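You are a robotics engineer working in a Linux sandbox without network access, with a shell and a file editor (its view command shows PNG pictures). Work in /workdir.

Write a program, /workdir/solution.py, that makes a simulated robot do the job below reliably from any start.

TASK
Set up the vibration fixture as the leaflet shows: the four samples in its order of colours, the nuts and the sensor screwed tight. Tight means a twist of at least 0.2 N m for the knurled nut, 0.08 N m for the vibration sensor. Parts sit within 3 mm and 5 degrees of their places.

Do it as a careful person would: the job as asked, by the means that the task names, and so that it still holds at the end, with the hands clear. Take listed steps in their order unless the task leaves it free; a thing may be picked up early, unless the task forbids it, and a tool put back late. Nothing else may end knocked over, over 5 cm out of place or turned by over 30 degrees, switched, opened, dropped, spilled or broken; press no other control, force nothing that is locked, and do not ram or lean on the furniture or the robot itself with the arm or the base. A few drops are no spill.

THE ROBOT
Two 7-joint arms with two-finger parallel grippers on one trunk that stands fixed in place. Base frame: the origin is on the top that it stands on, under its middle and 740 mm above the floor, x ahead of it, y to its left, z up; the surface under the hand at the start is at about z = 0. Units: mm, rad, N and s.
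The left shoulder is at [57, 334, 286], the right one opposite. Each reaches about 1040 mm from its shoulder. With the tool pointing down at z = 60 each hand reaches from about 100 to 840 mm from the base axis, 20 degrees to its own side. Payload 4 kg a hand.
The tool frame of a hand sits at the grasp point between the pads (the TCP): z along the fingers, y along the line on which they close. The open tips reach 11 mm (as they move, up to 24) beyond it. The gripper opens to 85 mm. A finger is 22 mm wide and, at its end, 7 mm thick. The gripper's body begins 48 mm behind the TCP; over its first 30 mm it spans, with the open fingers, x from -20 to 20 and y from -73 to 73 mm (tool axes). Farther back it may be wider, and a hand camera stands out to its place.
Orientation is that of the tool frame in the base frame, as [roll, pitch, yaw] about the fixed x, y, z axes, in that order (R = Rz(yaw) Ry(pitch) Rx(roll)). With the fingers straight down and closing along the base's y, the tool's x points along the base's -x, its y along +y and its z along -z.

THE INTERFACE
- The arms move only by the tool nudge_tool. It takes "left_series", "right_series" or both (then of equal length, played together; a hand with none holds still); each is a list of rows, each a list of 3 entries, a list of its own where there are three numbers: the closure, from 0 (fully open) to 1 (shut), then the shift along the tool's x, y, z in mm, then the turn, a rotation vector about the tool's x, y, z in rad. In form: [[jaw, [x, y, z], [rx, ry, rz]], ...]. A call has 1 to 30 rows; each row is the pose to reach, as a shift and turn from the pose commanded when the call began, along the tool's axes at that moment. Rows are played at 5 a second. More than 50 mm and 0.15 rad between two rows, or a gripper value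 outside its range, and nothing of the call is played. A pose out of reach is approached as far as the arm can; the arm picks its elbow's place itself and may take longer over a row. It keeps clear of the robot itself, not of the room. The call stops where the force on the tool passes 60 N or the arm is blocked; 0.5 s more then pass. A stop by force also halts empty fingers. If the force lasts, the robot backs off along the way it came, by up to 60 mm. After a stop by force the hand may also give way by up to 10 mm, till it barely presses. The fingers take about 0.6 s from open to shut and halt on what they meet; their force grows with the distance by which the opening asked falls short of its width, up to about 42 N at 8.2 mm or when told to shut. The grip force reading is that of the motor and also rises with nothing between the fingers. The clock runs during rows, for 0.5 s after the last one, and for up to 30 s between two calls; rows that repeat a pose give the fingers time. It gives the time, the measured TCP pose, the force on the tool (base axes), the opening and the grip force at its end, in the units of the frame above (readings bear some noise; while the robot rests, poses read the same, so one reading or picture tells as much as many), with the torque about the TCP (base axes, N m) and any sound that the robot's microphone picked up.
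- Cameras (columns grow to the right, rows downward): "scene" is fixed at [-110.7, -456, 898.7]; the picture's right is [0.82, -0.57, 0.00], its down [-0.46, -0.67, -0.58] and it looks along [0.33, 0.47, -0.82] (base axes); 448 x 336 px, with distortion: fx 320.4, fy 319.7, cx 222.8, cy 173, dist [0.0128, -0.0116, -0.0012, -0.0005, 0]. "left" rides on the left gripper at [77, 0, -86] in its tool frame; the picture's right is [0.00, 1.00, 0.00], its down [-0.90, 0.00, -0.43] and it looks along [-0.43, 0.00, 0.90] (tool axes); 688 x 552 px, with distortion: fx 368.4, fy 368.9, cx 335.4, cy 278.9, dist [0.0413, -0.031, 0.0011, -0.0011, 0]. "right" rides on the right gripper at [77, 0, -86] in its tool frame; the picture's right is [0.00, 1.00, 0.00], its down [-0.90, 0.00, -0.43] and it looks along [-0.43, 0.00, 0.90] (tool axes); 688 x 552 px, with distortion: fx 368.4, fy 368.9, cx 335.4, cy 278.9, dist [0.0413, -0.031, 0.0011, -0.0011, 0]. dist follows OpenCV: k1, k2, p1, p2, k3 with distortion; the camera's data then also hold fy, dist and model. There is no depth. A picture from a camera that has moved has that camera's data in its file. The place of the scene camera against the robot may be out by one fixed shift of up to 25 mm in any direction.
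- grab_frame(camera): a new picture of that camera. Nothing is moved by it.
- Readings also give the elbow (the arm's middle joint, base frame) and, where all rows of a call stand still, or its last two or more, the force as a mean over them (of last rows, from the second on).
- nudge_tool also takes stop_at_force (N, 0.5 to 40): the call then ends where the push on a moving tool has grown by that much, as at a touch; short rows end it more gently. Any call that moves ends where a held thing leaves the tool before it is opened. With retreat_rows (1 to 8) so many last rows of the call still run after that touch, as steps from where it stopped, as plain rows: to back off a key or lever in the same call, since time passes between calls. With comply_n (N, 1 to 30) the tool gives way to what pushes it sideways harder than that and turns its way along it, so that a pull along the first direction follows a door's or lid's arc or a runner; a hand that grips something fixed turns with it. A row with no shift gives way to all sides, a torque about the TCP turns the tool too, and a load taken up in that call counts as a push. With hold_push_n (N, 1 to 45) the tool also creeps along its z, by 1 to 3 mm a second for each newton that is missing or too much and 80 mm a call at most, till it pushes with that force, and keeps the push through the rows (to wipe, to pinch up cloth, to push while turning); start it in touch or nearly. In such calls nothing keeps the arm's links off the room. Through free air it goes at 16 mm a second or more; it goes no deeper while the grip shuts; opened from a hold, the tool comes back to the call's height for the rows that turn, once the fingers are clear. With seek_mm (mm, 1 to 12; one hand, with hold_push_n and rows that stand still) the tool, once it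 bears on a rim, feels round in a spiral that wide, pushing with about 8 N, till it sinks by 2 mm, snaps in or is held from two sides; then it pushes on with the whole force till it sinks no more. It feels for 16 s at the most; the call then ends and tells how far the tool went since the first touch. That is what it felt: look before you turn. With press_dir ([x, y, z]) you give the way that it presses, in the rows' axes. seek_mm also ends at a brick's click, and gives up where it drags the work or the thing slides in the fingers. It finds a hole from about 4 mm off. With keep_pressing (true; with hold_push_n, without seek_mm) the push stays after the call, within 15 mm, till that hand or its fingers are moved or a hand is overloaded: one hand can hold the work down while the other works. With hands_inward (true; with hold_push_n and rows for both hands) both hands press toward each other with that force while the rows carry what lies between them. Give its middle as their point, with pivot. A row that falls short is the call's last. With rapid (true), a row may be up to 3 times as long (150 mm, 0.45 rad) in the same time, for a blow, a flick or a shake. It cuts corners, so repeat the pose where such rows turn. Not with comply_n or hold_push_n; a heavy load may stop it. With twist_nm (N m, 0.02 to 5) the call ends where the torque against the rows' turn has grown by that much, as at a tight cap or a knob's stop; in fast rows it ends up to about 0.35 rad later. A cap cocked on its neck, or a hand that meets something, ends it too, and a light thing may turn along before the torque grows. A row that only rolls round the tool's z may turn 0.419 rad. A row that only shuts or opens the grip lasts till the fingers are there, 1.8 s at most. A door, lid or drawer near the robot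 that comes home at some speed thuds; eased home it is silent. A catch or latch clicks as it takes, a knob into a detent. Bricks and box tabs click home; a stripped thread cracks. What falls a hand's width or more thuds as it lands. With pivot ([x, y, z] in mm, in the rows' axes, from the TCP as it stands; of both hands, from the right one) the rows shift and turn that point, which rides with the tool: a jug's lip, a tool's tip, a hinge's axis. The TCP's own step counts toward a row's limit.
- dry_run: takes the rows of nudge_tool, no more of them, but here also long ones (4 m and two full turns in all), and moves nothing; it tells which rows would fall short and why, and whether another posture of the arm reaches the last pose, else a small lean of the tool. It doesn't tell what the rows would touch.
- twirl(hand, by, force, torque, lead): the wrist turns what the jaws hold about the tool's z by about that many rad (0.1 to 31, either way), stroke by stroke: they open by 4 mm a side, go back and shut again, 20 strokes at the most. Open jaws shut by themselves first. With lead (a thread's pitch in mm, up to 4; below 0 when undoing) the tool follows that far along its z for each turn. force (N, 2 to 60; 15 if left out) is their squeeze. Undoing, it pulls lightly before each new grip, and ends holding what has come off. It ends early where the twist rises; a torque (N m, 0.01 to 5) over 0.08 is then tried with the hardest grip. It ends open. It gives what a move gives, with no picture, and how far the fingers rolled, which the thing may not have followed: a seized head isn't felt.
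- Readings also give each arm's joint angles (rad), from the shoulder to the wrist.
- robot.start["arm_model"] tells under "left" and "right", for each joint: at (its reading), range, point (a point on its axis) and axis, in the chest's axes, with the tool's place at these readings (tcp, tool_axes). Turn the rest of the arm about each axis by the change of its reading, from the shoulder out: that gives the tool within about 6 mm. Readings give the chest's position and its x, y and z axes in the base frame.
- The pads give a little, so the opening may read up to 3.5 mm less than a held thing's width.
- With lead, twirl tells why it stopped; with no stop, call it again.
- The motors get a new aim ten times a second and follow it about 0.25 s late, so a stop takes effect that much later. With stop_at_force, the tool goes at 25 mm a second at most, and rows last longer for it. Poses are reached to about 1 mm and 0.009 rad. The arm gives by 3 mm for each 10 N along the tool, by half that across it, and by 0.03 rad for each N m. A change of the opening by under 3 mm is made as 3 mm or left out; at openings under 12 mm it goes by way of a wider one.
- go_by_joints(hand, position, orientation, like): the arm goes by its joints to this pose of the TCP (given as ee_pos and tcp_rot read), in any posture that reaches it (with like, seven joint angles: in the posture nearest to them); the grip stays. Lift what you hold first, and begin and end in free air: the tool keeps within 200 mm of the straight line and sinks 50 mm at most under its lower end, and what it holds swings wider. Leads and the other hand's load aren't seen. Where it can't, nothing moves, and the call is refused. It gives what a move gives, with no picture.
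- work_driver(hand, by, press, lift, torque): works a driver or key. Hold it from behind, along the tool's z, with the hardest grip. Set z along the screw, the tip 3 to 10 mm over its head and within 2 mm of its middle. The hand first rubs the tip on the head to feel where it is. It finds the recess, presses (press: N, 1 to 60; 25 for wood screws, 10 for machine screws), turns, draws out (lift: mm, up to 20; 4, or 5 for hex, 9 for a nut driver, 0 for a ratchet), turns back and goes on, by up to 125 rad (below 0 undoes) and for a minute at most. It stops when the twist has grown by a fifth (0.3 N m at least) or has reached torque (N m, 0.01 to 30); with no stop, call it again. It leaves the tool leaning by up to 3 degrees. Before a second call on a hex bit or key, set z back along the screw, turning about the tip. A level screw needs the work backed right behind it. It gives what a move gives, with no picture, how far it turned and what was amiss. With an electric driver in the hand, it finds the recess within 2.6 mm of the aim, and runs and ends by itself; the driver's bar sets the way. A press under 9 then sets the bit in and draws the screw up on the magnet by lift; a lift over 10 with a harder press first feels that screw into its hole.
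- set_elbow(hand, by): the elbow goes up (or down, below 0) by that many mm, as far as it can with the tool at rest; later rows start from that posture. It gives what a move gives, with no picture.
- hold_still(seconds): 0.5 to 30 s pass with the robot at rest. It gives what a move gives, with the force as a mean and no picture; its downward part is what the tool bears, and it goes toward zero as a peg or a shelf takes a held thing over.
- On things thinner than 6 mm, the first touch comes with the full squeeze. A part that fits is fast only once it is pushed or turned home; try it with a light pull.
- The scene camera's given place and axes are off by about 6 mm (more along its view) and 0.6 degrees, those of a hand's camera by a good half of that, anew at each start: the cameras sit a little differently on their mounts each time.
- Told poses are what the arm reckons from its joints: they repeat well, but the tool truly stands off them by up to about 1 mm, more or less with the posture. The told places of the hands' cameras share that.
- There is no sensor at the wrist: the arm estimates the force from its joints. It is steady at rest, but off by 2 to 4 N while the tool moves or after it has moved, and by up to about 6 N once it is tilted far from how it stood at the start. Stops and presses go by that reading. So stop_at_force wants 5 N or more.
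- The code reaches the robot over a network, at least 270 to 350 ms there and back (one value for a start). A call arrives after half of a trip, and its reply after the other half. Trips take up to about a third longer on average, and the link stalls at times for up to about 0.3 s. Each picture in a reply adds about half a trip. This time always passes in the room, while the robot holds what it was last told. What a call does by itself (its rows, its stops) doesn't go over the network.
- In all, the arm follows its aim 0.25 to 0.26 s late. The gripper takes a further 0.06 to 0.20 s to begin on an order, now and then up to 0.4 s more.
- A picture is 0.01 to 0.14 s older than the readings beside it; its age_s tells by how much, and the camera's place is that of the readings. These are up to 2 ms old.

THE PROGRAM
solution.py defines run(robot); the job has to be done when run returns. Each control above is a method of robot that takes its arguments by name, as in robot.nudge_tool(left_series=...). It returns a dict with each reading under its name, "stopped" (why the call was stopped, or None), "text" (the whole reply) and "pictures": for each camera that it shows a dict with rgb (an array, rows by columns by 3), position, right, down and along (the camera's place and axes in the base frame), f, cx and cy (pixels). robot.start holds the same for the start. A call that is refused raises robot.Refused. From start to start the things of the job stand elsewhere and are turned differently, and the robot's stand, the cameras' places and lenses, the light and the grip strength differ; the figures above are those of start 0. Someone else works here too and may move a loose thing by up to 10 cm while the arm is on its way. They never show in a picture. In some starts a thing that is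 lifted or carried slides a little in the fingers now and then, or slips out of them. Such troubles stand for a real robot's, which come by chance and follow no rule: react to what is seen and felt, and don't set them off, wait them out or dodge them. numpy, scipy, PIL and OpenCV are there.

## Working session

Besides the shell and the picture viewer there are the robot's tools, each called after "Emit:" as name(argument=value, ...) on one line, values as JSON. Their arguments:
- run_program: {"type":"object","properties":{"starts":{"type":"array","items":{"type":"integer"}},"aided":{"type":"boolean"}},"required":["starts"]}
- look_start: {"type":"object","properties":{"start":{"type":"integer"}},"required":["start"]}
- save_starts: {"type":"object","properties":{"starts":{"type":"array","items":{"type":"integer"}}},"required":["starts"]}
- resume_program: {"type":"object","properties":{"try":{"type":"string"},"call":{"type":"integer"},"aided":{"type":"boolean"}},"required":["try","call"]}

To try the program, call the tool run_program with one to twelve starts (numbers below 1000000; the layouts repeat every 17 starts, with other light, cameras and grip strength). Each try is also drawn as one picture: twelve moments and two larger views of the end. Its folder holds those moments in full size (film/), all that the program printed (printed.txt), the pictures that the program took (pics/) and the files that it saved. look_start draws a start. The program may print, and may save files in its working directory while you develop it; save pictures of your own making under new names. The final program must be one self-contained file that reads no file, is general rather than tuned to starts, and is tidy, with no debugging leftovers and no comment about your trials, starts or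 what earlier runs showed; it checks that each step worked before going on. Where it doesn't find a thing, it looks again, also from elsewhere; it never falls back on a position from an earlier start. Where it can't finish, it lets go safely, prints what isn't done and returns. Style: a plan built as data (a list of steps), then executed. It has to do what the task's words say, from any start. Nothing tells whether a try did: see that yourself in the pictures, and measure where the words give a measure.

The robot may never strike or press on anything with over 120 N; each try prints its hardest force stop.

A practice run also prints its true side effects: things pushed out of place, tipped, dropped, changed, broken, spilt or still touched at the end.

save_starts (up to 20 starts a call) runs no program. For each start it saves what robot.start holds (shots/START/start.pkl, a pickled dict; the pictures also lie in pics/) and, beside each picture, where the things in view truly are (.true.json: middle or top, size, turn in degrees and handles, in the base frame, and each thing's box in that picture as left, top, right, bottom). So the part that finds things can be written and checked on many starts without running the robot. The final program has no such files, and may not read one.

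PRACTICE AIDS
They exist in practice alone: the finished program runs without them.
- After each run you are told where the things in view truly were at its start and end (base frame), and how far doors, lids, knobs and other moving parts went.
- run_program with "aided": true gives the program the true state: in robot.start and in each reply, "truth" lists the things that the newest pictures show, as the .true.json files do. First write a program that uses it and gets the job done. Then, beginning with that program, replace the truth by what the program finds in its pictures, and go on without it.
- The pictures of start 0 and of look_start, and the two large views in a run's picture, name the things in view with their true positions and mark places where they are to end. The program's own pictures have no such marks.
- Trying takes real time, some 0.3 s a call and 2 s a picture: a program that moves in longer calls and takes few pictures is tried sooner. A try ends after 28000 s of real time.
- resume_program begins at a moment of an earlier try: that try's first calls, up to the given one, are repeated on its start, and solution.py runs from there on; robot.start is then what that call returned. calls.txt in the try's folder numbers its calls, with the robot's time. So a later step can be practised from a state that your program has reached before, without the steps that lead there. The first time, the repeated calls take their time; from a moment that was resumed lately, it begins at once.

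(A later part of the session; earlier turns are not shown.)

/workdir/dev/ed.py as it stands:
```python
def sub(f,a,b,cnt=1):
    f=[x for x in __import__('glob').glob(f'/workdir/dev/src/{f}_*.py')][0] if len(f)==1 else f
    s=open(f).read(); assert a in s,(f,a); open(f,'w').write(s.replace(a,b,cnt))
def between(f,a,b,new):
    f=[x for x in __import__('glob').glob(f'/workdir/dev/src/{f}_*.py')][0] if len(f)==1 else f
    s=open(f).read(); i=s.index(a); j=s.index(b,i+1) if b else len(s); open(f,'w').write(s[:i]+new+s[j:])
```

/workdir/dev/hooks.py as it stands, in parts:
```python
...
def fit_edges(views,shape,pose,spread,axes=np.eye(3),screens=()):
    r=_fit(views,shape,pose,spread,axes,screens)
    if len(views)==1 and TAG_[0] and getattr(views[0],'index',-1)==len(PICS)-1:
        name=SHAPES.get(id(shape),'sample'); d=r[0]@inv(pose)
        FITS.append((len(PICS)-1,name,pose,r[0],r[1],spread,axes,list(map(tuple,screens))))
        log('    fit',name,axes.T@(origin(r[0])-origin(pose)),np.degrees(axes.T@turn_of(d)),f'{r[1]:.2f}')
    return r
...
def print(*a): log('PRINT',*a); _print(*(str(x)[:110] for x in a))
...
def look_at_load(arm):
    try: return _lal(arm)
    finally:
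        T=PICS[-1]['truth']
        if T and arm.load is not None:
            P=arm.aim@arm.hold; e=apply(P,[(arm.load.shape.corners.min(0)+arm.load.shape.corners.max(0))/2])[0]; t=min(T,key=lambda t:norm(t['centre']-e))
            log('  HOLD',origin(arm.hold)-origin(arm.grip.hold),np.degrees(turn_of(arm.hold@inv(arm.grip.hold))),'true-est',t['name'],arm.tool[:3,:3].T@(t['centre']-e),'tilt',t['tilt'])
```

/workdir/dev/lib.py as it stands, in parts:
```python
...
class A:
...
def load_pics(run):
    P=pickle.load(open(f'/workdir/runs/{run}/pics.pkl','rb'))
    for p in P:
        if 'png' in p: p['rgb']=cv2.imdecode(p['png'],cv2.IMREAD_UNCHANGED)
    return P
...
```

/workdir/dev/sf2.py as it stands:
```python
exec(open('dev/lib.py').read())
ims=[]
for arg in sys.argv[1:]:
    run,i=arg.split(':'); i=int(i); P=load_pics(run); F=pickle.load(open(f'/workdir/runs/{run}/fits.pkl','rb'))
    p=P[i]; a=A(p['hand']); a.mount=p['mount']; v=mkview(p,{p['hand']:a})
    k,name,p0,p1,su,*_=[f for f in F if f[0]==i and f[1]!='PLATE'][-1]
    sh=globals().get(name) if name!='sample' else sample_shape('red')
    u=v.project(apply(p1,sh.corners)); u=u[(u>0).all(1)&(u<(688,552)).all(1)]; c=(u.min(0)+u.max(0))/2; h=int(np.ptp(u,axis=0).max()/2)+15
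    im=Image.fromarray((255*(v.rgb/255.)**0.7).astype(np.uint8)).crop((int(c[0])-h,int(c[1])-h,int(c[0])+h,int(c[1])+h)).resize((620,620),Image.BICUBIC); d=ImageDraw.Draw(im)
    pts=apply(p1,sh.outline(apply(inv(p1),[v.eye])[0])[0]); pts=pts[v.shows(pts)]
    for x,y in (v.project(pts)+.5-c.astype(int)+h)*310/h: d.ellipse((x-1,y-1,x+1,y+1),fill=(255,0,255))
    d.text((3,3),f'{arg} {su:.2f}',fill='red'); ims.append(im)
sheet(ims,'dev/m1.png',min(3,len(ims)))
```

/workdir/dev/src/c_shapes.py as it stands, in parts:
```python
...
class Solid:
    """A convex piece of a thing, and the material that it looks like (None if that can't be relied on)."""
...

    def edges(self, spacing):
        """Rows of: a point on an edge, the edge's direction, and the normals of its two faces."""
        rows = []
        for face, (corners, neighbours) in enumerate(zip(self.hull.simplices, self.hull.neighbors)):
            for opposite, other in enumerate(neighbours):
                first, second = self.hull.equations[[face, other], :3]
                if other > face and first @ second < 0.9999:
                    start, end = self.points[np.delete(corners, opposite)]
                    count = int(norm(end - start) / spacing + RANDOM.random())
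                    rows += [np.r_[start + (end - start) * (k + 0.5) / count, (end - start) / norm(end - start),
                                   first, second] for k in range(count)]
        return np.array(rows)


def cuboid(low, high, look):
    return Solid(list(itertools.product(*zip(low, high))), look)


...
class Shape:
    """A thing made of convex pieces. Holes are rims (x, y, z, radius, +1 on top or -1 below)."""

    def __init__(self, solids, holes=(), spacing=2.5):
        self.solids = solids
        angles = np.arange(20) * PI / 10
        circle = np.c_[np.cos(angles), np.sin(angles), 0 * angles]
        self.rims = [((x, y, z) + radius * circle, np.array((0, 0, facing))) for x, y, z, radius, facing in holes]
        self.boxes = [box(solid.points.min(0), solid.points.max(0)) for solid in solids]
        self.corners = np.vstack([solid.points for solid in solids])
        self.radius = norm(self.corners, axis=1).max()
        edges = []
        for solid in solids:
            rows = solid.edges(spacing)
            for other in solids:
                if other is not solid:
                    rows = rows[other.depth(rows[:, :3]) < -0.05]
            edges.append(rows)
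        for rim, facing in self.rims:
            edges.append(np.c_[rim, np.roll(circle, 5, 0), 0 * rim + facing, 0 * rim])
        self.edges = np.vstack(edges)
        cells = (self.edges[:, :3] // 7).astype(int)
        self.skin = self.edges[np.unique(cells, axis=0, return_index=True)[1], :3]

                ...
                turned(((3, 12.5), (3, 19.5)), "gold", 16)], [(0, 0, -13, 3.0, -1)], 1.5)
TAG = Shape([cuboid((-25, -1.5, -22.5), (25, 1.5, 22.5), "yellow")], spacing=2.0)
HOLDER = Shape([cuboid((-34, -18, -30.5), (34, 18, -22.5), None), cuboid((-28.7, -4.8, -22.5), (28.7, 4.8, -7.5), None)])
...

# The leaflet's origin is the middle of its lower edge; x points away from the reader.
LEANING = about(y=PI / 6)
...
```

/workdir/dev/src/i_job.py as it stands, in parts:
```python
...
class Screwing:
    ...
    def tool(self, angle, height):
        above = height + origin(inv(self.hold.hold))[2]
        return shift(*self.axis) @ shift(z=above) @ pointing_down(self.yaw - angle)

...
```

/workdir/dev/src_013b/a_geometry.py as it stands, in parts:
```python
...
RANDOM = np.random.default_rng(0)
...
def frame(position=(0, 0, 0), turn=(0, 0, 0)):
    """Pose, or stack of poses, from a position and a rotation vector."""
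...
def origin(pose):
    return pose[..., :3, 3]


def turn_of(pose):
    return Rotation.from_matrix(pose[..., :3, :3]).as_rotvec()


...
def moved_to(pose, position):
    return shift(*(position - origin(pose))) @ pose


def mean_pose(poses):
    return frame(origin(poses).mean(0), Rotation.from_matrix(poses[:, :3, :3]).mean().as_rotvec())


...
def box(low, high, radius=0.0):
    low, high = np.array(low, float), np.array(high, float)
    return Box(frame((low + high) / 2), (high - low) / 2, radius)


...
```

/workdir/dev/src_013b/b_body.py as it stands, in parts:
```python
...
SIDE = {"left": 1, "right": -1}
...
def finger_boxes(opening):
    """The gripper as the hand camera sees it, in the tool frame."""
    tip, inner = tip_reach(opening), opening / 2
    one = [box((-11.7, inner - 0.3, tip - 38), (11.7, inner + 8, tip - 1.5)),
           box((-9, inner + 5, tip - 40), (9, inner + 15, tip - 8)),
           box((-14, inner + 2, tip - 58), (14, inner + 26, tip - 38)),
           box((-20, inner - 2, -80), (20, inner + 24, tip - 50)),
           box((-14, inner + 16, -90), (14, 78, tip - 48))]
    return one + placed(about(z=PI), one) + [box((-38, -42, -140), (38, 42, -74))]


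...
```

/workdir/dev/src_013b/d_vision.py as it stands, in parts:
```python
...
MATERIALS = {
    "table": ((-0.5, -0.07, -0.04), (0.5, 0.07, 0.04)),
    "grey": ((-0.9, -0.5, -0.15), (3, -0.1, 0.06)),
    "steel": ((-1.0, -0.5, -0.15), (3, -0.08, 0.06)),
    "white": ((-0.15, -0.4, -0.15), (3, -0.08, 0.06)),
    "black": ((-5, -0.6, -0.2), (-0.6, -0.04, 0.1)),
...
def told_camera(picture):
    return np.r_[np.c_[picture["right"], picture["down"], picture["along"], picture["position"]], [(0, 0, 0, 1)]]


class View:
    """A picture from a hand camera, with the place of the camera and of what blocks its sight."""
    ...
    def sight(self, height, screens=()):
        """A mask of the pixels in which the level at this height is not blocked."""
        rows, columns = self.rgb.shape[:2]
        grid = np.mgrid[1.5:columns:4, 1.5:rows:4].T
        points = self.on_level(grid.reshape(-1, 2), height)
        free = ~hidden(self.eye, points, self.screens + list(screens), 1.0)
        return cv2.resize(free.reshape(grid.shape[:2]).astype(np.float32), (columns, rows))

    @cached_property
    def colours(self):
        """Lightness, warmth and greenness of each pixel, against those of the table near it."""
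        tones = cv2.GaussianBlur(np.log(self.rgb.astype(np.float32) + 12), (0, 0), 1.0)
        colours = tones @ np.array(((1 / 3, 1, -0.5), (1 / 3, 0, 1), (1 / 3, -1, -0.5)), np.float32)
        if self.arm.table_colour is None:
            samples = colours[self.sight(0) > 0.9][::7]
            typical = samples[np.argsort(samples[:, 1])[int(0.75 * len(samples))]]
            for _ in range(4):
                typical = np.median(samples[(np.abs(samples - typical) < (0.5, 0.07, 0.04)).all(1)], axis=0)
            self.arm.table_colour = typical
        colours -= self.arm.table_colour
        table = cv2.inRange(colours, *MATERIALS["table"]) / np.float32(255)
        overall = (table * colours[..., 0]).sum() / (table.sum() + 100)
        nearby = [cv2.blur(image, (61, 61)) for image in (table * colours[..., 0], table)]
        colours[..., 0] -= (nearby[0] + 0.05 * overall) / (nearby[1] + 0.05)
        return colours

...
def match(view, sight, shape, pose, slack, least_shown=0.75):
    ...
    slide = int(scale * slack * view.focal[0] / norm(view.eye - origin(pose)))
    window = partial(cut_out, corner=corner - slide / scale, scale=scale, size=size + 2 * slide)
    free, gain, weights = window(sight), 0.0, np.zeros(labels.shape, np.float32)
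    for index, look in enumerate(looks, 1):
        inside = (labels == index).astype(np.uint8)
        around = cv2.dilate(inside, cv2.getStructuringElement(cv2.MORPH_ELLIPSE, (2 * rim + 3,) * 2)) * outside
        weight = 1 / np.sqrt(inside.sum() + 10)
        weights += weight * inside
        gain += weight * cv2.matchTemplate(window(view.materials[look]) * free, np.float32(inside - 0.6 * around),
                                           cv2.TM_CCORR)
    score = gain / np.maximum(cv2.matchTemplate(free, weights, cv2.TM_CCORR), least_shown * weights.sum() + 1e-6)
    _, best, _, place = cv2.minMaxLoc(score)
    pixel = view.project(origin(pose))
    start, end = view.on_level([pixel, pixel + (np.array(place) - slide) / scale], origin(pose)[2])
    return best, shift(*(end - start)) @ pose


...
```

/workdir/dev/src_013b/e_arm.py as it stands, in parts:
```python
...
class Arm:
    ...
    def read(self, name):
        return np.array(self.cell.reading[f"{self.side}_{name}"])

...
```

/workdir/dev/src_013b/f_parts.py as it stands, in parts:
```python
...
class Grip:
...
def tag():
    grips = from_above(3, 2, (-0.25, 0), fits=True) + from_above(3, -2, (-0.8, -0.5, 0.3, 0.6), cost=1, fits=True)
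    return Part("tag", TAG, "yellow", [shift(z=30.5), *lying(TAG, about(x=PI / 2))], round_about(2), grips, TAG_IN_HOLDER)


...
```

```bash
cd /workdir; for r in 014_start6 014_start9; do echo == $r; awk '/=== STEP 19/{f=1} f' runs/$r/log.txt | cut -c1-230 | head -90; done
```

```text
== 014_start6
[ 2857] === STEP 19 tag call 890
[ 2857]   move cost 2.0 stop False 0s
[ 2857] > take left tag [ 124. -223.   30.] grip 0
[ 2861] 892 nudge r22  t=2163 [ 517.6 -364.8  411.4] F [-0.3  0.7  2.8] M [-0.14  0.14  0.  ] w 85.2 q [-0.26, 0.374, -0.302, 1.079, 0.106, 1.7, 2.056] 
[ 2863] 893 nudge r11  t=2168 [ 291.6 -719.6  410.5] F [ 0. -1.  2.] M [0.04 0.01 0.14] w 85.2 q [-0.974, 0.339, 0.105, 1.114, -0.038, 1.689, 2.213] 
[ 2867] 895 nudge l22  t=2174 [289.3 -12.1 409. ] F [-0.3 -1.9  2.1] M [ 0.33 -0.14  0.03] w 85.2 q [0.592, 0.293, -0.347, 1.225, -0.105, 1.682, 1.447] 
[ 2869] 896 nudge l13  t=2177 [ 136.3 -214.6  120.1] F [-0.5 -2.1  0.7] M [ 0.34 -0.11  0.19] w 85.2 q [1.044, 0.764, -0.428, 1.466, 0.052, 0.899, 1.288] 
[ 2871] 897 PIC 191 left
[ 2871]     fit TAG_IN_HOLDER [-0.22  1.18  0.  ] [ 0.    0.   -1.05] 0.90
[ 2871]     sure tag 0.93 moved 1.2
[ 2871]     fit TAG_IN_HOLDER [ 0.51 -0.27  0.  ] [ 0.    0.   -1.05] 0.90
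[ 2871]     sure tag 0.93 moved 1.2
[ 2872] 898 nudge l2  t=2180 [ 136.3 -214.6  121.1] F [-0.8 -1.8  0.7] M [ 0.3  -0.13  0.2 ] w 18.0 q  
[ 2874] 899 nudge l14 {'stop_at_force': 10.0} t=2184 [ 127.4 -218.9   58.4] F [-0.8 -1.   3.9] M [ 0.21 -0.26  0.16] w 18.0 q [1.077, 0.862, -0.407, 1.504, 0.091, 0.764, 1.281] 
[ 2875] 900 PIC 192 left
[ 2875]     fit TAG_IN_HOLDER [ 0.02 -0.43  0.02] [ 0.    0.   -0.07] 0.81
[ 2877] 901 nudge l2  t=2186 [ 127.5 -219.1   58.9] F [-0.7 -1.1  4. ] M [ 0.22 -0.25  0.16] w 2.8 q  
[ 2880] 902 nudge l6  t=2188 [ 137.6 -213.4  122.9] F [-0.2 -0.9  2.8] M [ 0.19 -0.09  0.09] w 2.8 q  
[ 2881] 903 PIC 193 left
[ 2881]     fit TAG [-0.49  0.    0.  ] [-0.06 -0.6   0.13] 0.68
[ 2881]     fit TAG [-0.08  0.02  1.31] [-0.05  0.04  0.1 ] 1.00
[ 2881]   HOLD [1.07 0.   0.14] [ 0.09 -0.6  -0.12] true-est lot tag [-0.65 -0.39  0.38] tilt 0
[ 2889] 905 nudge l22  t=2195 [339.1  32.5 149. ] F [ 0.7 -1.6  2.1] M [0.28 0.   0.07] w 2.8 q [1.075, 0.452, 0.291, 1.852, -0.073, 0.887, -0.227] 
[ 2893] 906 nudge l15  t=2199 [211.9 131.3 103.6] F [-1.  -0.6  3.8] M [ 0.04 -0.1  -0.01] w 2.8 q [1.756, 0.367, 0.693, 2.384, 0.033, 0.543, -1.906] 
[ 2893] > line_up 
[ 2894] 907 PIC 194 left
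[ 2894]     fit TAG [-1.57  0.09  0.  ] [-0.02 -0.3   0.02] 0.63
[ 2894]     fit TAG [-0.03  0.08  2.96] [-0.02  0.29  0.02] 1.00
[ 2894]     fit TAG [-0.07  0.08  1.39] [ 0.01 -2.25 -0.  ] 0.70
[ 2894]     fit TAG [-0.24  0.09 -3.07] [ 0.05  0.43 -0.1 ] 0.73
[ 2894]     fit TAG [-0.07  0.12  1.16] [-0.02 -1.23  0.01] 0.78
[ 2894]     fit TAG [-0.06  0.08  0.95] [ 0.05 -3.47 -0.12] 0.66
[ 2894]     fit TAG [-0.2   0.07 -3.25] [ 0.1  -1.06 -0.12] 0.78
[ 2894]     fit TAG [-0.02  0.05  1.52] [ 0.03  0.43 -0.03] 0.72
[ 2894]   HOLD [2.59 0.09 0.54] [ 0.12 -0.9  -0.13] true-est lot tag [-2.58 -0.2   0.12] tilt 1
[ 2894]     fit PLATE [0.13 0.44 0.13] [-0.01 -0.01  0.08] 0.99
[ 2896] 908 nudge l2  t=2202 [213.2 129.1  87.9] F [-0.3 -1.7  1.1] M [ 0.23 -0.02  0.11] w 2.8 q  
[ 2897] 909 PIC 195 left
[ 2897]     fit TAG [-1.22 -0.22  0.  ] [-0.15  0.19  0.17] 0.66
[ 2897]     fit TAG [-0.06 -0.16  1.22] [-0.08 -0.62  0.11] 0.53
[ 2897]   HOLD [ 3.77 -0.12  0.86] [ 0.31 -0.7  -0.25] true-est lot tag [-3.65  1.07 -0.21] tilt 1
[ 2897]     fit PLATE [-0.17  0.6  -0.07] [-0.02 -0.01  0.05] 1.00
[ 2899] 910 nudge l1  t=2204 [212.2 128.4  88.1] F [-0.1  0.2  2.7] M [-0.06  0.02  0.04] w 2.8 q  
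[ 2900] 911 PIC 196 left
[ 2900]     fit TAG [-0.72 -0.02  0.  ] [-0.13  0.39  0.09] 0.66
[ 2900]     fit TAG [-0.01  0.02  1.39] [-0.1  -0.4   0.03] 0.54
[ 2900]   HOLD [ 4.47 -0.14  1.05] [ 0.46 -0.32 -0.31] true-est lot tag [-3.82  0.53 -0.66] tilt 1
[ 2900]     fit PLATE [-0.15  0.6   0.01] [0.01 0.02 0.08] 1.00
[ 2902] 912 nudge l1  t=2206 [212.2 128.8  88.4] F [-0.2  1.   3.9] M [-0.16 -0.01 -0.04] w 2.8 q  
[ 2904] 913 nudge l7 {'stop_at_force': 7.0} t=2208 [212.5 127.8  84.7] F [-1.9 -0.7  2.2] M [ 0.1  -0.29 -0.08] w 2.8 q [1.71, 0.429, 0.644, 2.398, -0.012, 0.466, -1.871]  stopped in row 4 (left hand): the force on the tool change
[ 2905] 914 nudge l2 {'stop_at_force': 15} t=2209 [211.1 128.   93.1] F [-0.6 -0.9  1.6] M [ 0.23 -0.11  0.02] w 2.8 q  
[ 2905] > line_up 
[ 2907] 915 PIC 197 left
[ 2907]     fit TAG [-0.22 -0.05  0.  ] [-0.08  0.12 -0.11] 0.59
[ 2907]     fit TAG [-0.01 -0.02  1.6 ] [-0.1   0.93 -0.09] 0.59
[ 2907]     fit TAG [-0.01 -0.04  1.02] [-0.09  0.12 -0.11] 0.59
[ 2907]     fit TAG [ 0.01 -0.08  0.4 ] [-0.07  0.42  0.01] 0.79
[ 2907]     fit TAG [ 0.02 -0.01  3.93] [-0.16  2.06 -0.15] 1.00
[ 2907]     fit TAG [-0.04 -0.09 -0.64] [-0.06 -2.93 -0.06] 0.86
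[ 2907]     fit TAG [ 0.02 -0.1   0.84] [-0.06  1.74 -0.04] 0.80
[ 2907]     fit TAG [-0.03 -0.05  1.22] [-0.09 -1.   -0.25] 0.63
[ 2907]   HOLD [ 4.68 -0.19  1.1 ] [ 0.51 -0.2  -0.19] true-est lot tag [-4.37  0.56 -0.23] tilt 1
[ 2907]     fit PLATE [-0.11  0.57 -0.  ] [-0.01  0.    0.05] 1.00
[ 2908] 916 nudge l1  t=2211 [212.  128.   88.4] F [ 1.  -0.4  2.2] M [0.02 0.12 0.06] w 2.8 q  
[ 2911] 917 PIC 198 left
[ 2911]     fit TAG [-0.39 -0.05  0.  ] [-0.19  0.37  0.19] 0.69
[ 2911]     fit TAG [ 0.02 -0.01  1.82] [-0.18  0.03  0.16] 0.55
[ 2911]   HOLD [ 5.06 -0.24  1.2 ] [ 0.73  0.17 -0.33] true-est lot tag [-4.94  1.02 -0.05] tilt 0
[ 2911]     fit PLATE [-0.1   0.74  0.08] [0.01 0.03 0.06] 1.00
[ 2913] 918 nudge l1  t=2214 [211.2 128.1  88.4] F [-0.5 -0.8  3. ] M [ 0.15 -0.08  0.02] w 2.8 q  
[ 2915] 919 nudge l7 {'stop_at_force': 7.0} t=2216 [211.  128.1  84.2] F [-1.8 -0.5  2.6] M [ 0.1  -0.18  0.02] w 2.8 q [1.698, 0.422, 0.637, 2.405, -0.021, 0.457, -1.857]  stopped in row 4 (left hand): the force on the tool chang
[ 2917] 920 nudge l2 {'stop_at_force': 15} t=2217 [212.6 127.5  93.6] F [-0.8 -1.5  2.8] M [ 0.23 -0.07 -0.07] w 2.8 q  
[ 2917] > line_up 
[ 2918] 921 PIC 199 left
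[ 2918]     fit TAG [1.03 0.2  0.  ] [ 0.05  0.3  -0.01] 0.54
[ 2918]     fit TAG [0.06 0.18 1.19] [0.05 1.14 0.05] 0.53
[ 2918]     fit TAG [-0.03  0.2  -0.67] [ 0.05 -3.03  0.02] 0.80
[ 2918]     fit TAG [-0.01 -1.12 -0.26] [0.04 1.91 0.38] 0.57
[ 2918]     fit TAG [0.04 0.2  1.19] [ 0.01 -0.3   0.01] 0.67
[ 2918]     fit TAG [-0.02  0.19 -0.53] [ 0.08 -1.78 -0.01] 0.79
[ 2918]     fit TAG [ 0.01 -1.16  0.63] [0.06 3.11 0.31] 0.55
[ 2918]     fit TAG [0.01 0.21 0.6 ] [-0.    0.39 -0.02] 0.66
[ 2918]     fit TAG [-0.12  0.03  0.  ] [-0.01 -0.34 -0.  ] 0.75
[ 2918]   HOLD [ 4.07 -0.05  5.77] [ 0.7  -3.21 -0.37] true-est lot tag [-3.84  0.6  -4.69] tilt 1
[ 2918]     fit PLATE [-0.22  0.51 -0.03] [-0.01  0.03  0.05] 1.00
[ 2918] < TROUBLE line_up the tag has slid in the fingers
[ 2918] PRINT Mishap: the tag has slid in the fingers
[ 2918] > recover 
[ 2920] 922 nudge l2  t=2220 [212.6 127.7  93.4] F [-0.7 -1.5  3. ] M [ 0.22 -0.05 -0.07] w 2.8 q  
[ 2922] 923 nudge l3 {'stop_at_force': 15} t=2221 [212.4 127.8 107.6] F [-0.8 -0.5  3.2] M [ 0.05 -0.03  0.06] w 2.8 q  
== 014_start9
[ 4130] === STEP 19 tag call 1115
[ 4130]   move cost 0.3 stop False 0s
[ 4130] > take right tag [ 400. -341.   30.] grip 1
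[ 4132] 1117 nudge r15  t=2978 [ 400.7 -340.8  121.9] F [ 0.   1.4 -2.5] M [-0.29 -0.15  0.  ] w 85.2 q [0.061, 0.356, 0.122, 2.128, -0.068, 0.658, 1.705] 
[ 4133] 1118 PIC 237 right
[ 4134]     fit TAG_IN_HOLDER [-0.01  1.15  0.  ] [ 0.    0.   -0.12] 0.87
[ 4134]     sure tag 0.91 moved 1.1
[ 4134]     fit TAG_IN_HOLDER [-0.82 -0.36  0.  ] [ 0.    0.   -0.11] 0.87
[ 4134]     sure tag 0.91 moved 1.2
[ 4135] 1119 nudge r2  t=2981 [ 400.9 -340.7  122.6] F [ 1.4  0.4 -2.6] M [-0.15  0.06  0.02] w 17.7 q  
[ 4137] 1120 nudge r14 {'stop_at_force': 10.0} t=2985 [ 398.5 -341.4   56.6] F [ 0.6 -1.  -0.7] M [0.09 0.01 0.03] w 17.7 q [0.03, 0.517, 0.084, 2.196, -0.093, 0.436, 1.721] 
[ 4138] 1121 PIC 238 right
[ 4138]     fit TAG_IN_HOLDER [-0.16 -2.16 -0.06] [ 0.    0.   -0.04] 0.87
[ 4139] 1122 nudge r2  t=2987 [ 398.5 -341.3   57. ] F [ 0.5 -1.  -0.7] M [0.09 0.03 0.04] w 2.7 q  
[ 4141] 1123 nudge r6  t=2990 [ 398.7 -341.5  122.9] F [1.  0.7 0.6] M [-0.27  0.04 -0.1 ] w 2.7 q  
[ 4142] 1124 PIC 239 right
[ 4142]     fit TAG [-1.41  0.34 -0.  ] [ 0.03  0.58 -0.07] 1.00
[ 4143]     fit TAG [-0.09  0.34 -2.84] [ 0.    1.25 -0.11] 1.00
[ 4143]     fit TAG [-0.22  0.01  0.  ] [0.03 0.21 0.  ] 1.00
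[ 4143]   HOLD [-2.03  0.35  2.68] [-0.03  1.46  0.1 ] true-est lot tag [ 0.51 -0.38 -3.2 ] tilt 0
[ 4148] 1126 nudge r18  t=2996 [209.3   1.7 104.8] F [ 1.4 -1.5 -0.3] M [0.08 0.12 0.09] w 2.7 q [1.089, 0.45, -0.08, 2.047, 0.065, 0.67, 0.368] 
[ 4148] > line_up 
[ 4149] 1127 PIC 240 right
[ 4149]     fit TAG [-0.02  0.07  0.01] [ 0.04 -0.05 -0.05] 1.00
[ 4149]     fit TAG [-0.05  0.06  0.44] [ 0.04 -0.34 -0.05] 1.00
[ 4149]   HOLD [-2.01  0.41  2.67] [-0.07  1.41  0.15] true-est lot tag [ 1.05 -0.4  -3.11] tilt 1
[ 4149]     fit PLATE [0.16 0.13 0.2 ] [-0.02 -0.01  0.  ] 0.99
[ 4151] 1128 nudge r3  t=2998 [210.1   2.8  87.5] F [ 0.3 -0.1  0. ] M [-0.14 -0.03  0.14] w 2.7 q  
[ 4152] 1129 PIC 241 right
[ 4152]     fit TAG [-0.05 -0.05  0.01] [-0.01  0.01  0.06] 1.00
[ 4152]     fit TAG [-0.05 -0.05  0.3 ] [-0.01 -0.16  0.06] 1.00
[ 4152]   HOLD [-1.96  0.36  2.66] [-0.06  1.42  0.09] true-est lot tag [ 0.42 -0.2  -3.12] tilt 2
[ 4152]     fit PLATE [0.14 0.13 0.28] [ 0.01  0.02 -0.02] 0.91
[ 4154] 1130 nudge r1  t=3000 [209.7   3.5  88.5] F [ 0.4 -0.7 -0.5] M [-0.03  0.03  0.09] w 2.7 q  
[ 4156] 1131 nudge r7 {'stop_at_force': 7.0} t=3002 [210.4   2.7  80.8] F [ 0.5  0.7 -0.6] M [-0.33  0.11  0.19] w 2.7 q [1.091, 0.504, -0.077, 2.065, 0.075, 0.597, 0.36]  stopped in row 5 (right hand): the force on the tool chang
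[ 4158] 1132 nudge r3 {'stop_at_force': 15} t=3004 [209.8   4.1  93.2] F [-0.6  0.8 -1.4] M [-0.15 -0.02  0.02] w 2.7 q  
[ 4158] > line_up 
[ 4159] 1133 PIC 242 right
[ 4159]     fit TAG [0.   0.01 0.01] [ 0.01 -0.03  0.  ] 1.00
[ 4159]     fit TAG [-0.05  0.01  0.42] [ 0.01 -0.25  0.01] 1.00
[ 4159]   HOLD [-1.96  0.37  2.66] [-0.08  1.39  0.09] true-est lot tag [ 0.59 -0.08 -3.31] tilt 1
[ 4159]     fit PLATE [0.33 0.31 0.33] [ 0.02  0.02 -0.06] 0.93
[ 4161] 1134 nudge r1  t=3006 [210.4   3.6  87.9] F [ 0.5  0.  -1.1] M [-0.07  0.07  0.04] w 2.7 q  
[ 4162] 1135 PIC 243 right
[ 4162]     fit TAG [-0.02 -0.01  0.01] [-0.01  0.04  0.05] 1.00
[ 4162]     fit TAG [-0.05 -0.01  0.35] [-0.01 -0.15  0.05] 1.00
[ 4162]   HOLD [-1.94  0.36  2.65] [-0.07  1.42  0.04] true-est lot tag [ 0.9  -0.51 -3.18] tilt 1
[ 4162]     fit PLATE [0.2  0.01 0.11] [-0.02  0.02  0.01] 1.00
[ 4164] 1136 nudge r1  t=3008 [210.2   3.1  88.2] F [-0.2  0.6 -0.6] M [-0.17  0.    0.06] w 2.7 q  
[ 4166] 1137 nudge r7 {'stop_at_force': 7.0} t=3010 [209.9   2.6  80.4] F [ 0.9 -0.1  0. ] M [0.   0.06 0.07] w 2.7 q [1.1, 0.506, -0.073, 2.066, 0.084, 0.597, 0.344]  stopped in row 5 (right hand): the force on the tool changed b
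[ 4167] 1138 nudge r3 {'stop_at_force': 15} t=3011 [210.1   3.3  93. ] F [-0.6 -1.7 -1.6] M [ 0.03 -0.14  0.14] w 2.7 q  
[ 4167] > line_up 
[ 4168] 1139 PIC 244 right
[ 4168]     fit TAG [0.01 0.12 0.  ] [ 0.14 -0.07 -0.09] 0.95
[ 4168]     fit TAG [-0.04  0.11  0.39] [ 0.14 -0.25 -0.09] 0.95
[ 4168]   HOLD [-1.96  0.48  2.64] [-0.2   1.35  0.14] true-est lot tag [ 0.41 -0.39 -2.36] tilt 1
[ 4169]     fit PLATE [0.17 0.21 0.48] [-0.01  0.03 -0.04] 0.94
[ 4171] 1140 nudge r1  t=3014 [210.3   3.1  88.2] F [ 0.2  0.2 -1.3] M [-0.17 -0.03  0.19] w 2.7 q  
[ 4173] 1141 PIC 245 right
[ 4173]     fit TAG [-0.04 -0.08  0.01] [-0.02  0.07  0.07] 1.00
[ 4173]     fit TAG [-0.05 -0.08  0.34] [-0.02 -0.13  0.07] 1.00
[ 4173]   HOLD [-1.92  0.39  2.64] [-0.18  1.42  0.06] true-est lot tag [ 0.66 -0.38 -2.82] tilt 2
[ 4173]     fit PLATE [0.23 0.32 0.28] [ 0.01  0.04 -0.03] 0.97
[ 4175] 1142 nudge r1  t=3017 [210.3   2.7  87.5] F [-0.9  1.5  0.6] M [-0.35 -0.2   0.22] w 2.7 q  
[ 4177] 1143 nudge r8 {'stop_at_force': 7.0} t=3019 [210.4   3.   81.1] F [ 1.3 -0.6 -0.2] M [-0.13  0.09  0.17] w 2.7 q [1.086, 0.503, -0.082, 2.068, 0.08, 0.592, 0.351]  stopped in row 5 (right hand): the force on the tool chang
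[ 4179] 1144 nudge r3 {'stop_at_force': 15} t=3020 [210.    4.3  93.2] F [-0.4  0.3 -1.6] M [-0.18 -0.03 -0.05] w 2.7 q  
[ 4179] > line_up 
[ 4182] 1145 PIC 246 right
[ 4182]     fit TAG [-0.22  0.01  0.  ] [ 0.02 -0.63  0.01] 1.00
[ 4182]     fit TAG [-0.05  0.02  0.42] [ 0.05 -0.12  0.  ] 0.98
[ 4182]   HOLD [-1.7   0.4   2.63] [-0.2   0.79  0.05] true-est lot tag [ 0.76 -0.21 -3.28] tilt 1
[ 4182]     fit PLATE [0.28 0.21 0.35] [-0.    0.02 -0.03] 0.93
[ 4183] 1146 nudge r1  t=3024 [210.4   2.2  87.8] F [ 0.6  1.1 -0.7] M [-0.23  0.15 -0.07] w 2.7 q  
[ 4184] 1147 PIC 247 right
[ 4184]     fit TAG [0.04 0.11 0.  ] [ 0.11 -0.24 -0.09] 0.92
[ 4184]     fit TAG [-0.03  0.1   0.82] [ 0.12  0.3  -0.08] 0.93
[ 4184]   HOLD [-1.74  0.51  2.62] [-0.31  0.55  0.14] true-est lot tag [ 0.2  -0.59 -3.2 ] tilt 1
[ 4184]     fit PLATE [0.25 0.05 0.2 ] [-0.01 -0.   -0.02] 1.00
[ 4186] 1148 nudge r1  t=3026 [210.1   2.3  88. ] F [-0.9  0.  -0.1] M [-0.12 -0.08 -0.05] w 2.7 q  
[ 4188] 1149 nudge r8 {'stop_at_force': 7.0} t=3028 [210.6   2.2  80.6] F [ 0.2  1.1 -0.8] M [-0.28  0.02 -0.07] w 2.7 q [1.068, 0.503, -0.094, 2.075, 0.073, 0.583, 0.363]  stopped in row 6 (right hand): the force on the tool chan
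[ 4190] 1150 nudge r3 {'stop_at_force': 15} t=3030 [210.    2.7  92.7] F [ 0.1 -0.5 -2.2] M [ 0.08 -0.03 -0.13] w 2.7 q  
[ 4190] > line_up 
[ 4191] 1151 PIC 248 right
[ 4191]     fit TAG [-0.04 -0.07  0.01] [-0.03  0.01  0.06] 1.00
[ 4191]     fit TAG [-0.05 -0.07  0.78] [-0.04  0.64  0.06] 1.00
[ 4191]   HOLD [-1.7   0.44  2.62] [-0.28  0.56  0.08] true-est lot tag [ 0.28 -0.15 -2.68] tilt 0
[ 4191]     fit PLATE [0.22 0.18 0.34] [-0.01  0.01 -0.02] 0.99
[ 4192] 1152 nudge r1  t=3032 [210.8   2.1  88.2] F [ 3.3  0.2 -1.4] M [-0.1   0.41 -0.08] w 2.7 q  
[ 4194] 1153 PIC 249 right
[ 4194]     fit TAG [-0.   -0.01  0.01] [-0.01 -0.01  0.07] 1.00
```

```bash
cd /workdir; python3 dev/sf2.py 014_start6:191 014_start6:192 014_start6:194 014_start9:237 014_start9:238 014_start9:240; python3 - <<'E'
exec(open('dev/lib.py').read())
P=load_pics('014_start9')
for i in (237,238,240):
    for t in P[i]['truth']:
        if 'tag' in t['name']: print(i,t)
E
```

```text
237 {'name': 'lot tag', 'centre': [398.0, -342.0, 31.0], 'size': [50.0, 3.0, 45.0], 'yaw': -89.0, 'tilt': 0, 'foot_top_z': [8.0, 53.0]}
237 {'name': 'tag holder', 'centre': [398.0, -342.0, 12.0], 'size': [68.0, 36.0, 23.0], 'yaw': -89.0, 'tilt': 0, 'foot_top_z': [0.0, 23.0]}
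238 {'name': 'lot tag', 'centre': [398.0, -342.0, 31.0], 'size': [50.0, 3.0, 45.0], 'yaw': -89.0, 'tilt': 0, 'foot_top_z': [8.0, 53.0]}
238 {'name': 'tag holder', 'centre': [398.0, -342.0, 12.0], 'size': [68.0, 36.0, 23.0], 'yaw': -89.0, 'tilt': 0, 'foot_top_z': [0.0, 23.0]}
240 {'name': 'lot tag', 'centre': [209.0, 1.0, 79.0], 'size': [50.0, 3.0, 45.0], 'yaw': -89.0, 'tilt': 1, 'foot_top_z': [56.0, 102.0]}
```

View /workdir/dev/m1.png

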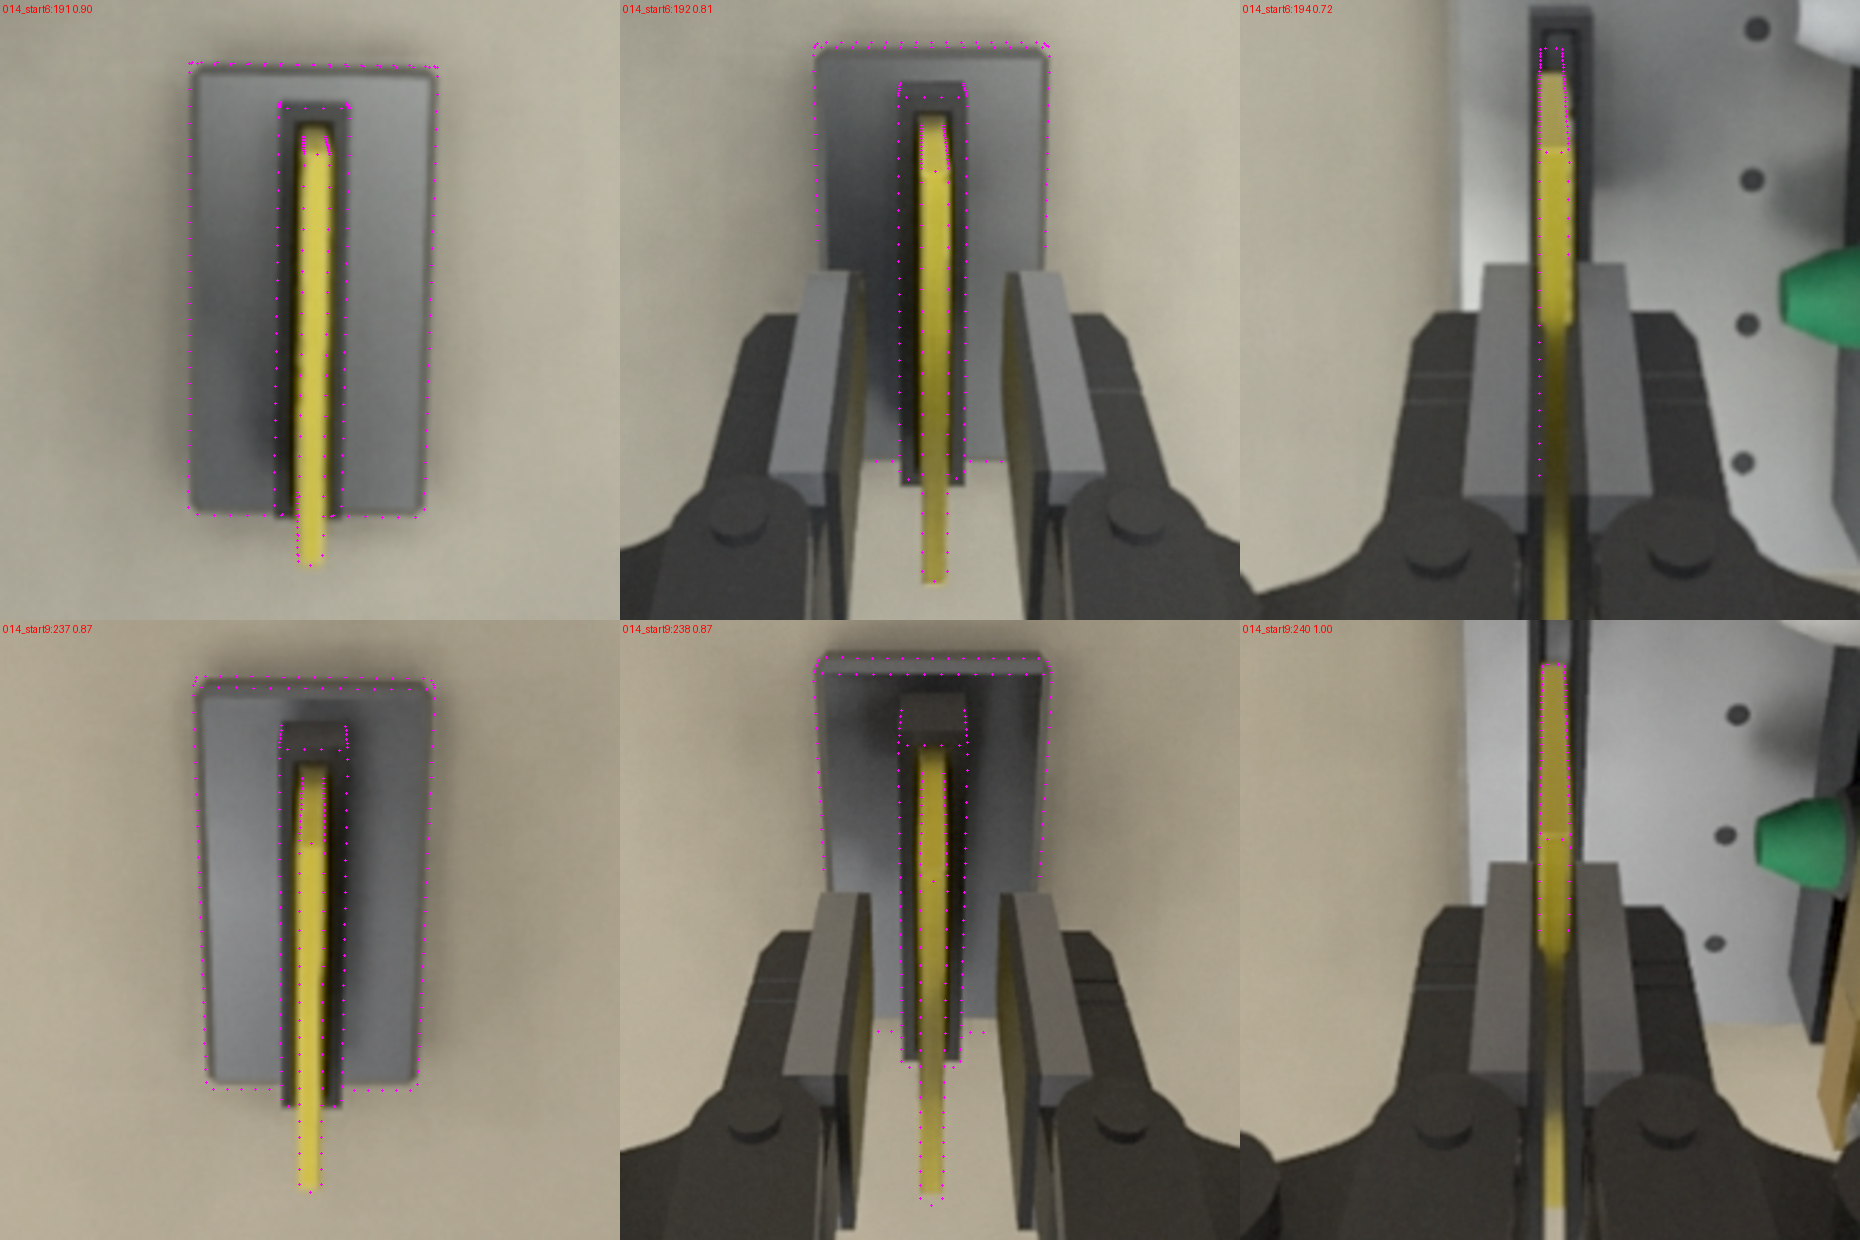

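```bash
cd /workdir; cat > dev/t.py <<'E'
exec(open('dev/ed.py').read())
# memory
sub('d','''    @cached_property
    def colours(self):''','''    def colours(self):''')
sub('d','''    @cached_property
    def materials(self):
        return {name: cv2.inRange(self.colours, *span) / np.float32(255) for name, span in MATERIALS.items()}
''','''    @cached_property
    def masks(self):
        colours = self.colours()
        return {look: np.packbits(cv2.inRange(colours, *span), axis=1) for look, span in MATERIALS.items()}

    def material(self, look):
        """An image that is 1 where the picture shows this material."""
        return np.unpackbits(self.masks[look], axis=1, count=self.rgb.shape[1]).astype(np.float32)
''')
import re
for f in ('d_vision',):
    p=f'dev/src/{f}.py'; s=open(p).read(); s=s.replace('view.materials[look]','view.material(look)'); open(p,'w').write(s)
# tag
sub('c','def edges(self, spacing):','def edges(self, spacing, least):')
sub('c','count = int(norm(end - start) / spacing + RANDOM.random())','count = max(least, int(norm(end - start) / spacing + RANDOM.random()))')
sub('c','''Holes are rims (x, y, z, radius, +1 on top or -1 below)."""

    def __init__(self, solids, holes=(), spacing=2.5):''','''Holes are rims (x, y, z, radius, +1 on top or -1 below).
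    Its edges are kept as points at this spacing, at least so many on each."""

    def __init__(self, solids, holes=(), spacing=2.5, least=0):''')
sub('c','rows = solid.edges(spacing)','rows = solid.edges(spacing, least)')
between('c','TAG = Shape','# The leaflet','''TAG = Shape([cuboid((-25, -1.5, -22.5), (25, 1.5, 22.5), "yellow")], least=12)
HOLDER = Shape([Solid([(x * (34 - bevel), y * (18 - bevel), z) for x in (-1, 1) for y in (-1, 1)
                       for bevel, z in ((1.5, -30.5), (0, -29), (0, -24), (1.5, -22.5))], None),
                cuboid((-28.7, -4.8, -22.5), (28.7, 4.8, -7.5), None)])
TAG_IN_HOLDER = Shape([cuboid((-25, -1.5, -7.5), (25, 1.5, 22.5), "yellow"), *HOLDER.solids], least=6)

''')
sub('b','box((-20, inner - 2, -80)','box((-20, max(inner - 2, 1.5), -80)')
E
python3 dev/t.py; grep -n "materials\|\.colours" dev/src/*.py dev/*.py
cat > dev/t2.py <<'E'
exec(open('dev/lib.py').read())
import re
class FA:
    pass
for run in ('013_start0','014_start4','014_start6','014_start9'):
    P=load_pics(run); F=pickle.load(open(f'/workdir/runs/{run}/fits.pkl','rb'))
    print('==',run)
    arms={h:A(h) for h in SIDE}
    tfc={h:[] for h in SIDE}
    hold=None
    for i,p in enumerate(P):
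        h=p['hand']; r=p['reading']; tool=frame(r[h+'_ee_pos'],Rotation.from_euler('xyz',r[h+'_tcp_rot']).as_rotvec())
        tfc[h].append(inv(told_camera(p))@tool)
        fs=[f for f in F if f[0]==i and f[1] in('TAG','TAG_IN_HOLDER')]
        if not fs or not p['tag'].startswith('19'): continue
        a=arms[h]; a.mount=p['mount']; tool=told_camera(p)@mean_pose(np.array(tfc[h]))
        v=View(p,a,tool,r[h+'_grip_width'],[])
        T=[t for t in p['truth'] or [] if t['name']=='lot tag']
        tr=np.array(T[0]['centre'])-(0,0,0) if T else np.zeros(3)
        if fs[0][1]=='TAG_IN_HOLDER':
            close=fs[0][5][0]==1.5
            if not close: pose=fs[0][2]
            pose,su=fit_edges([v],TAG_IN_HOLDER,pose,fs[0][5],fs[0][6])
            hold=inv(tool)@pose
            print(i,'holder',close,pose[:3,:3].T@(origin(pose)-tr),f'{su:.2f}','old',pose[:3,:3].T@(origin(fs[0][3])-tr))
            if close: hold=moved_to(hold,origin(hold)*(1,0,1))
        elif hold is not None and r[h+'_grip_width']<4:
            arm=FA(); arm.hold=hold; arm.opening=2.8; arm.grip=Grip(hold,3,0,True); arm.load=tag(); arm.look=lambda:v
            try: look_at_load(arm)
            except Trouble as e: print(e); continue
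            hold=arm.hold; pose=tool@hold
            print(i,'  hand',pose[:3,:3].T@(origin(pose)-tr),'hold',origin(hold),np.degrees(turn_of(hold)) if 0 else '', 'tilt',np.degrees(np.arcsin(pose[2,0])).round(1),T[0]['tilt'] if T else '')
E
python3 dev/t2.py
```

```text
dev/src/d_vision.py:94:        colours = self.colours()
dev/src/d_vision.py:196:    materials fill it and end at its rim (1 at best), and the pose where they do so best."""
dev/t.py:6:    def materials(self):
dev/t.py:7:        return {name: cv2.inRange(self.colours, *span) / np.float32(255) for name, span in MATERIALS.items()}
dev/t.py:10:        colours = self.colours()
dev/t.py:19:    p=f'dev/src/{f}.py'; s=open(p).read(); s=s.replace('view.materials[look]','view.material(look)'); open(p,'w').write(s)
== 013_start0
196 holder False [ 0.87 -0.09 -0.5 ] 0.90 old [ 0.8  -0.09 -0.5 ]
197 holder True [ 0.78 -0.27 -0.56] 0.87 old [-0.94 -0.27 -0.55]
198   hand [ 0.7  -0.36 -0.07] hold [-0.37  0.19 26.93]  tilt 0.5 0
199   hand [-0.25  0.01  0.17] hold [-0.66  0.27 26.93]  tilt -0.9 1
200   hand [ 0.06 -0.62 -0.08] hold [-0.31  0.23 26.94]  tilt -0.3 1
== 014_start4
214 holder False [-0.98 -0.73 -0.5 ] 0.81 old [-1.   -0.76 -0.5 ]
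215 holder True [-1.18 -1.19 -0.53] 0.87 old [-1.34 -1.2  -0.56]
271   hand [ -7.68  -0.09 -19.21] hold [-1.71 -0.16 47.42]  tilt 21.2 0
272   hand [ -7.12  -1.1  -19.16] hold [-1.7  -0.14 47.42]  tilt 21.4 0
273   hand [ -7.52  -0.18 -18.72] hold [-1.72  0.1  47.41]  tilt 21.4 0
== 014_start6
191 holder False [ 0.03  0.26 -0.5 ] 0.78 old [-0.01  0.24 -0.5 ]
192 holder True [ 0.14 -0.13 -0.43] 0.80 old [-0.18 -0.16 -0.48]
193   hand [0.23 0.41 0.58] hold [-2.03  0.02 28.63]  tilt -0.5 0
194   hand [-0.13  0.03  0.81] hold [-2.04 -0.07 28.63]  tilt -1.2 1
195   hand [-0.22 -1.13  0.76] hold [-1.85 -0.19 28.68]  tilt -0.8 1
196   hand [ 0.27 -0.59  0.4 ] hold [-1.88 -0.2  28.64]  tilt -0.7 1
197   hand [ 0.04 -0.55  0.98] hold [-1.86 -0.2  28.63]  tilt -0.4 1
198   hand [-0.06 -1.    1.31] hold [-1.86 -0.2  28.6 ]  tilt 0.0 0
199   hand [ 0.06 -0.72  1.23] hold [-1.87 -0.16 28.59]  tilt 0.4 1
== 014_start9
237 holder False [ 1.24 -0.54 -0.5 ] 0.88 old [ 1.22 -0.54 -0.5 ]
238 holder True [ 0.81 -0.33 -0.54] 0.83 old [-0.93 -0.33 -0.56]
239   hand [ 0.71 -0.39 -0.36] hold [-0.8   0.36 26.28]  tilt 0.7 0
240   hand [ 0.06 -0.39 -0.28] hold [-0.89  0.42 26.29]  tilt -0.6 1
241   hand [ 0.75 -0.22 -0.31] hold [-0.78  0.39 26.3 ]  tilt -1.0 2
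242   hand [ 0.57 -0.1  -0.51] hold [-0.8   0.39 26.3 ]  tilt -0.4 1
243   hand [ 0.25 -0.53 -0.39] hold [-0.78  0.39 26.31]  tilt -0.7 1
244   hand [ 0.77 -0.35  0.4 ] hold [-0.78  0.44 26.32]  tilt -0.3 1
245   hand [ 0.48 -0.4  -0.07] hold [-0.78  0.41 26.33]  tilt -0.9 2
246   hand [ 0.15 -0.22 -0.55] hold [-0.78  0.42 26.34]  tilt -0.7 1
247   hand [ 0.75 -0.55 -0.48] hold [-0.77  0.49 26.35]  tilt -0.0 1
248   hand [ 0.66 -0.15  0.02] hold [-0.76  0.45 26.35]  tilt 0.4 0
249   hand [ 0.94 -0.69 -0.47] hold [-0.75  0.44 26.37]  tilt 0.3 1
250   hand [ 0.42 -0.56 -0.45] hold [-0.76  0.44 26.37]  tilt 0.6 0
251   hand [0.43 0.09 0.24] hold [-0.72  0.46 26.39]  tilt 0.3 1
```

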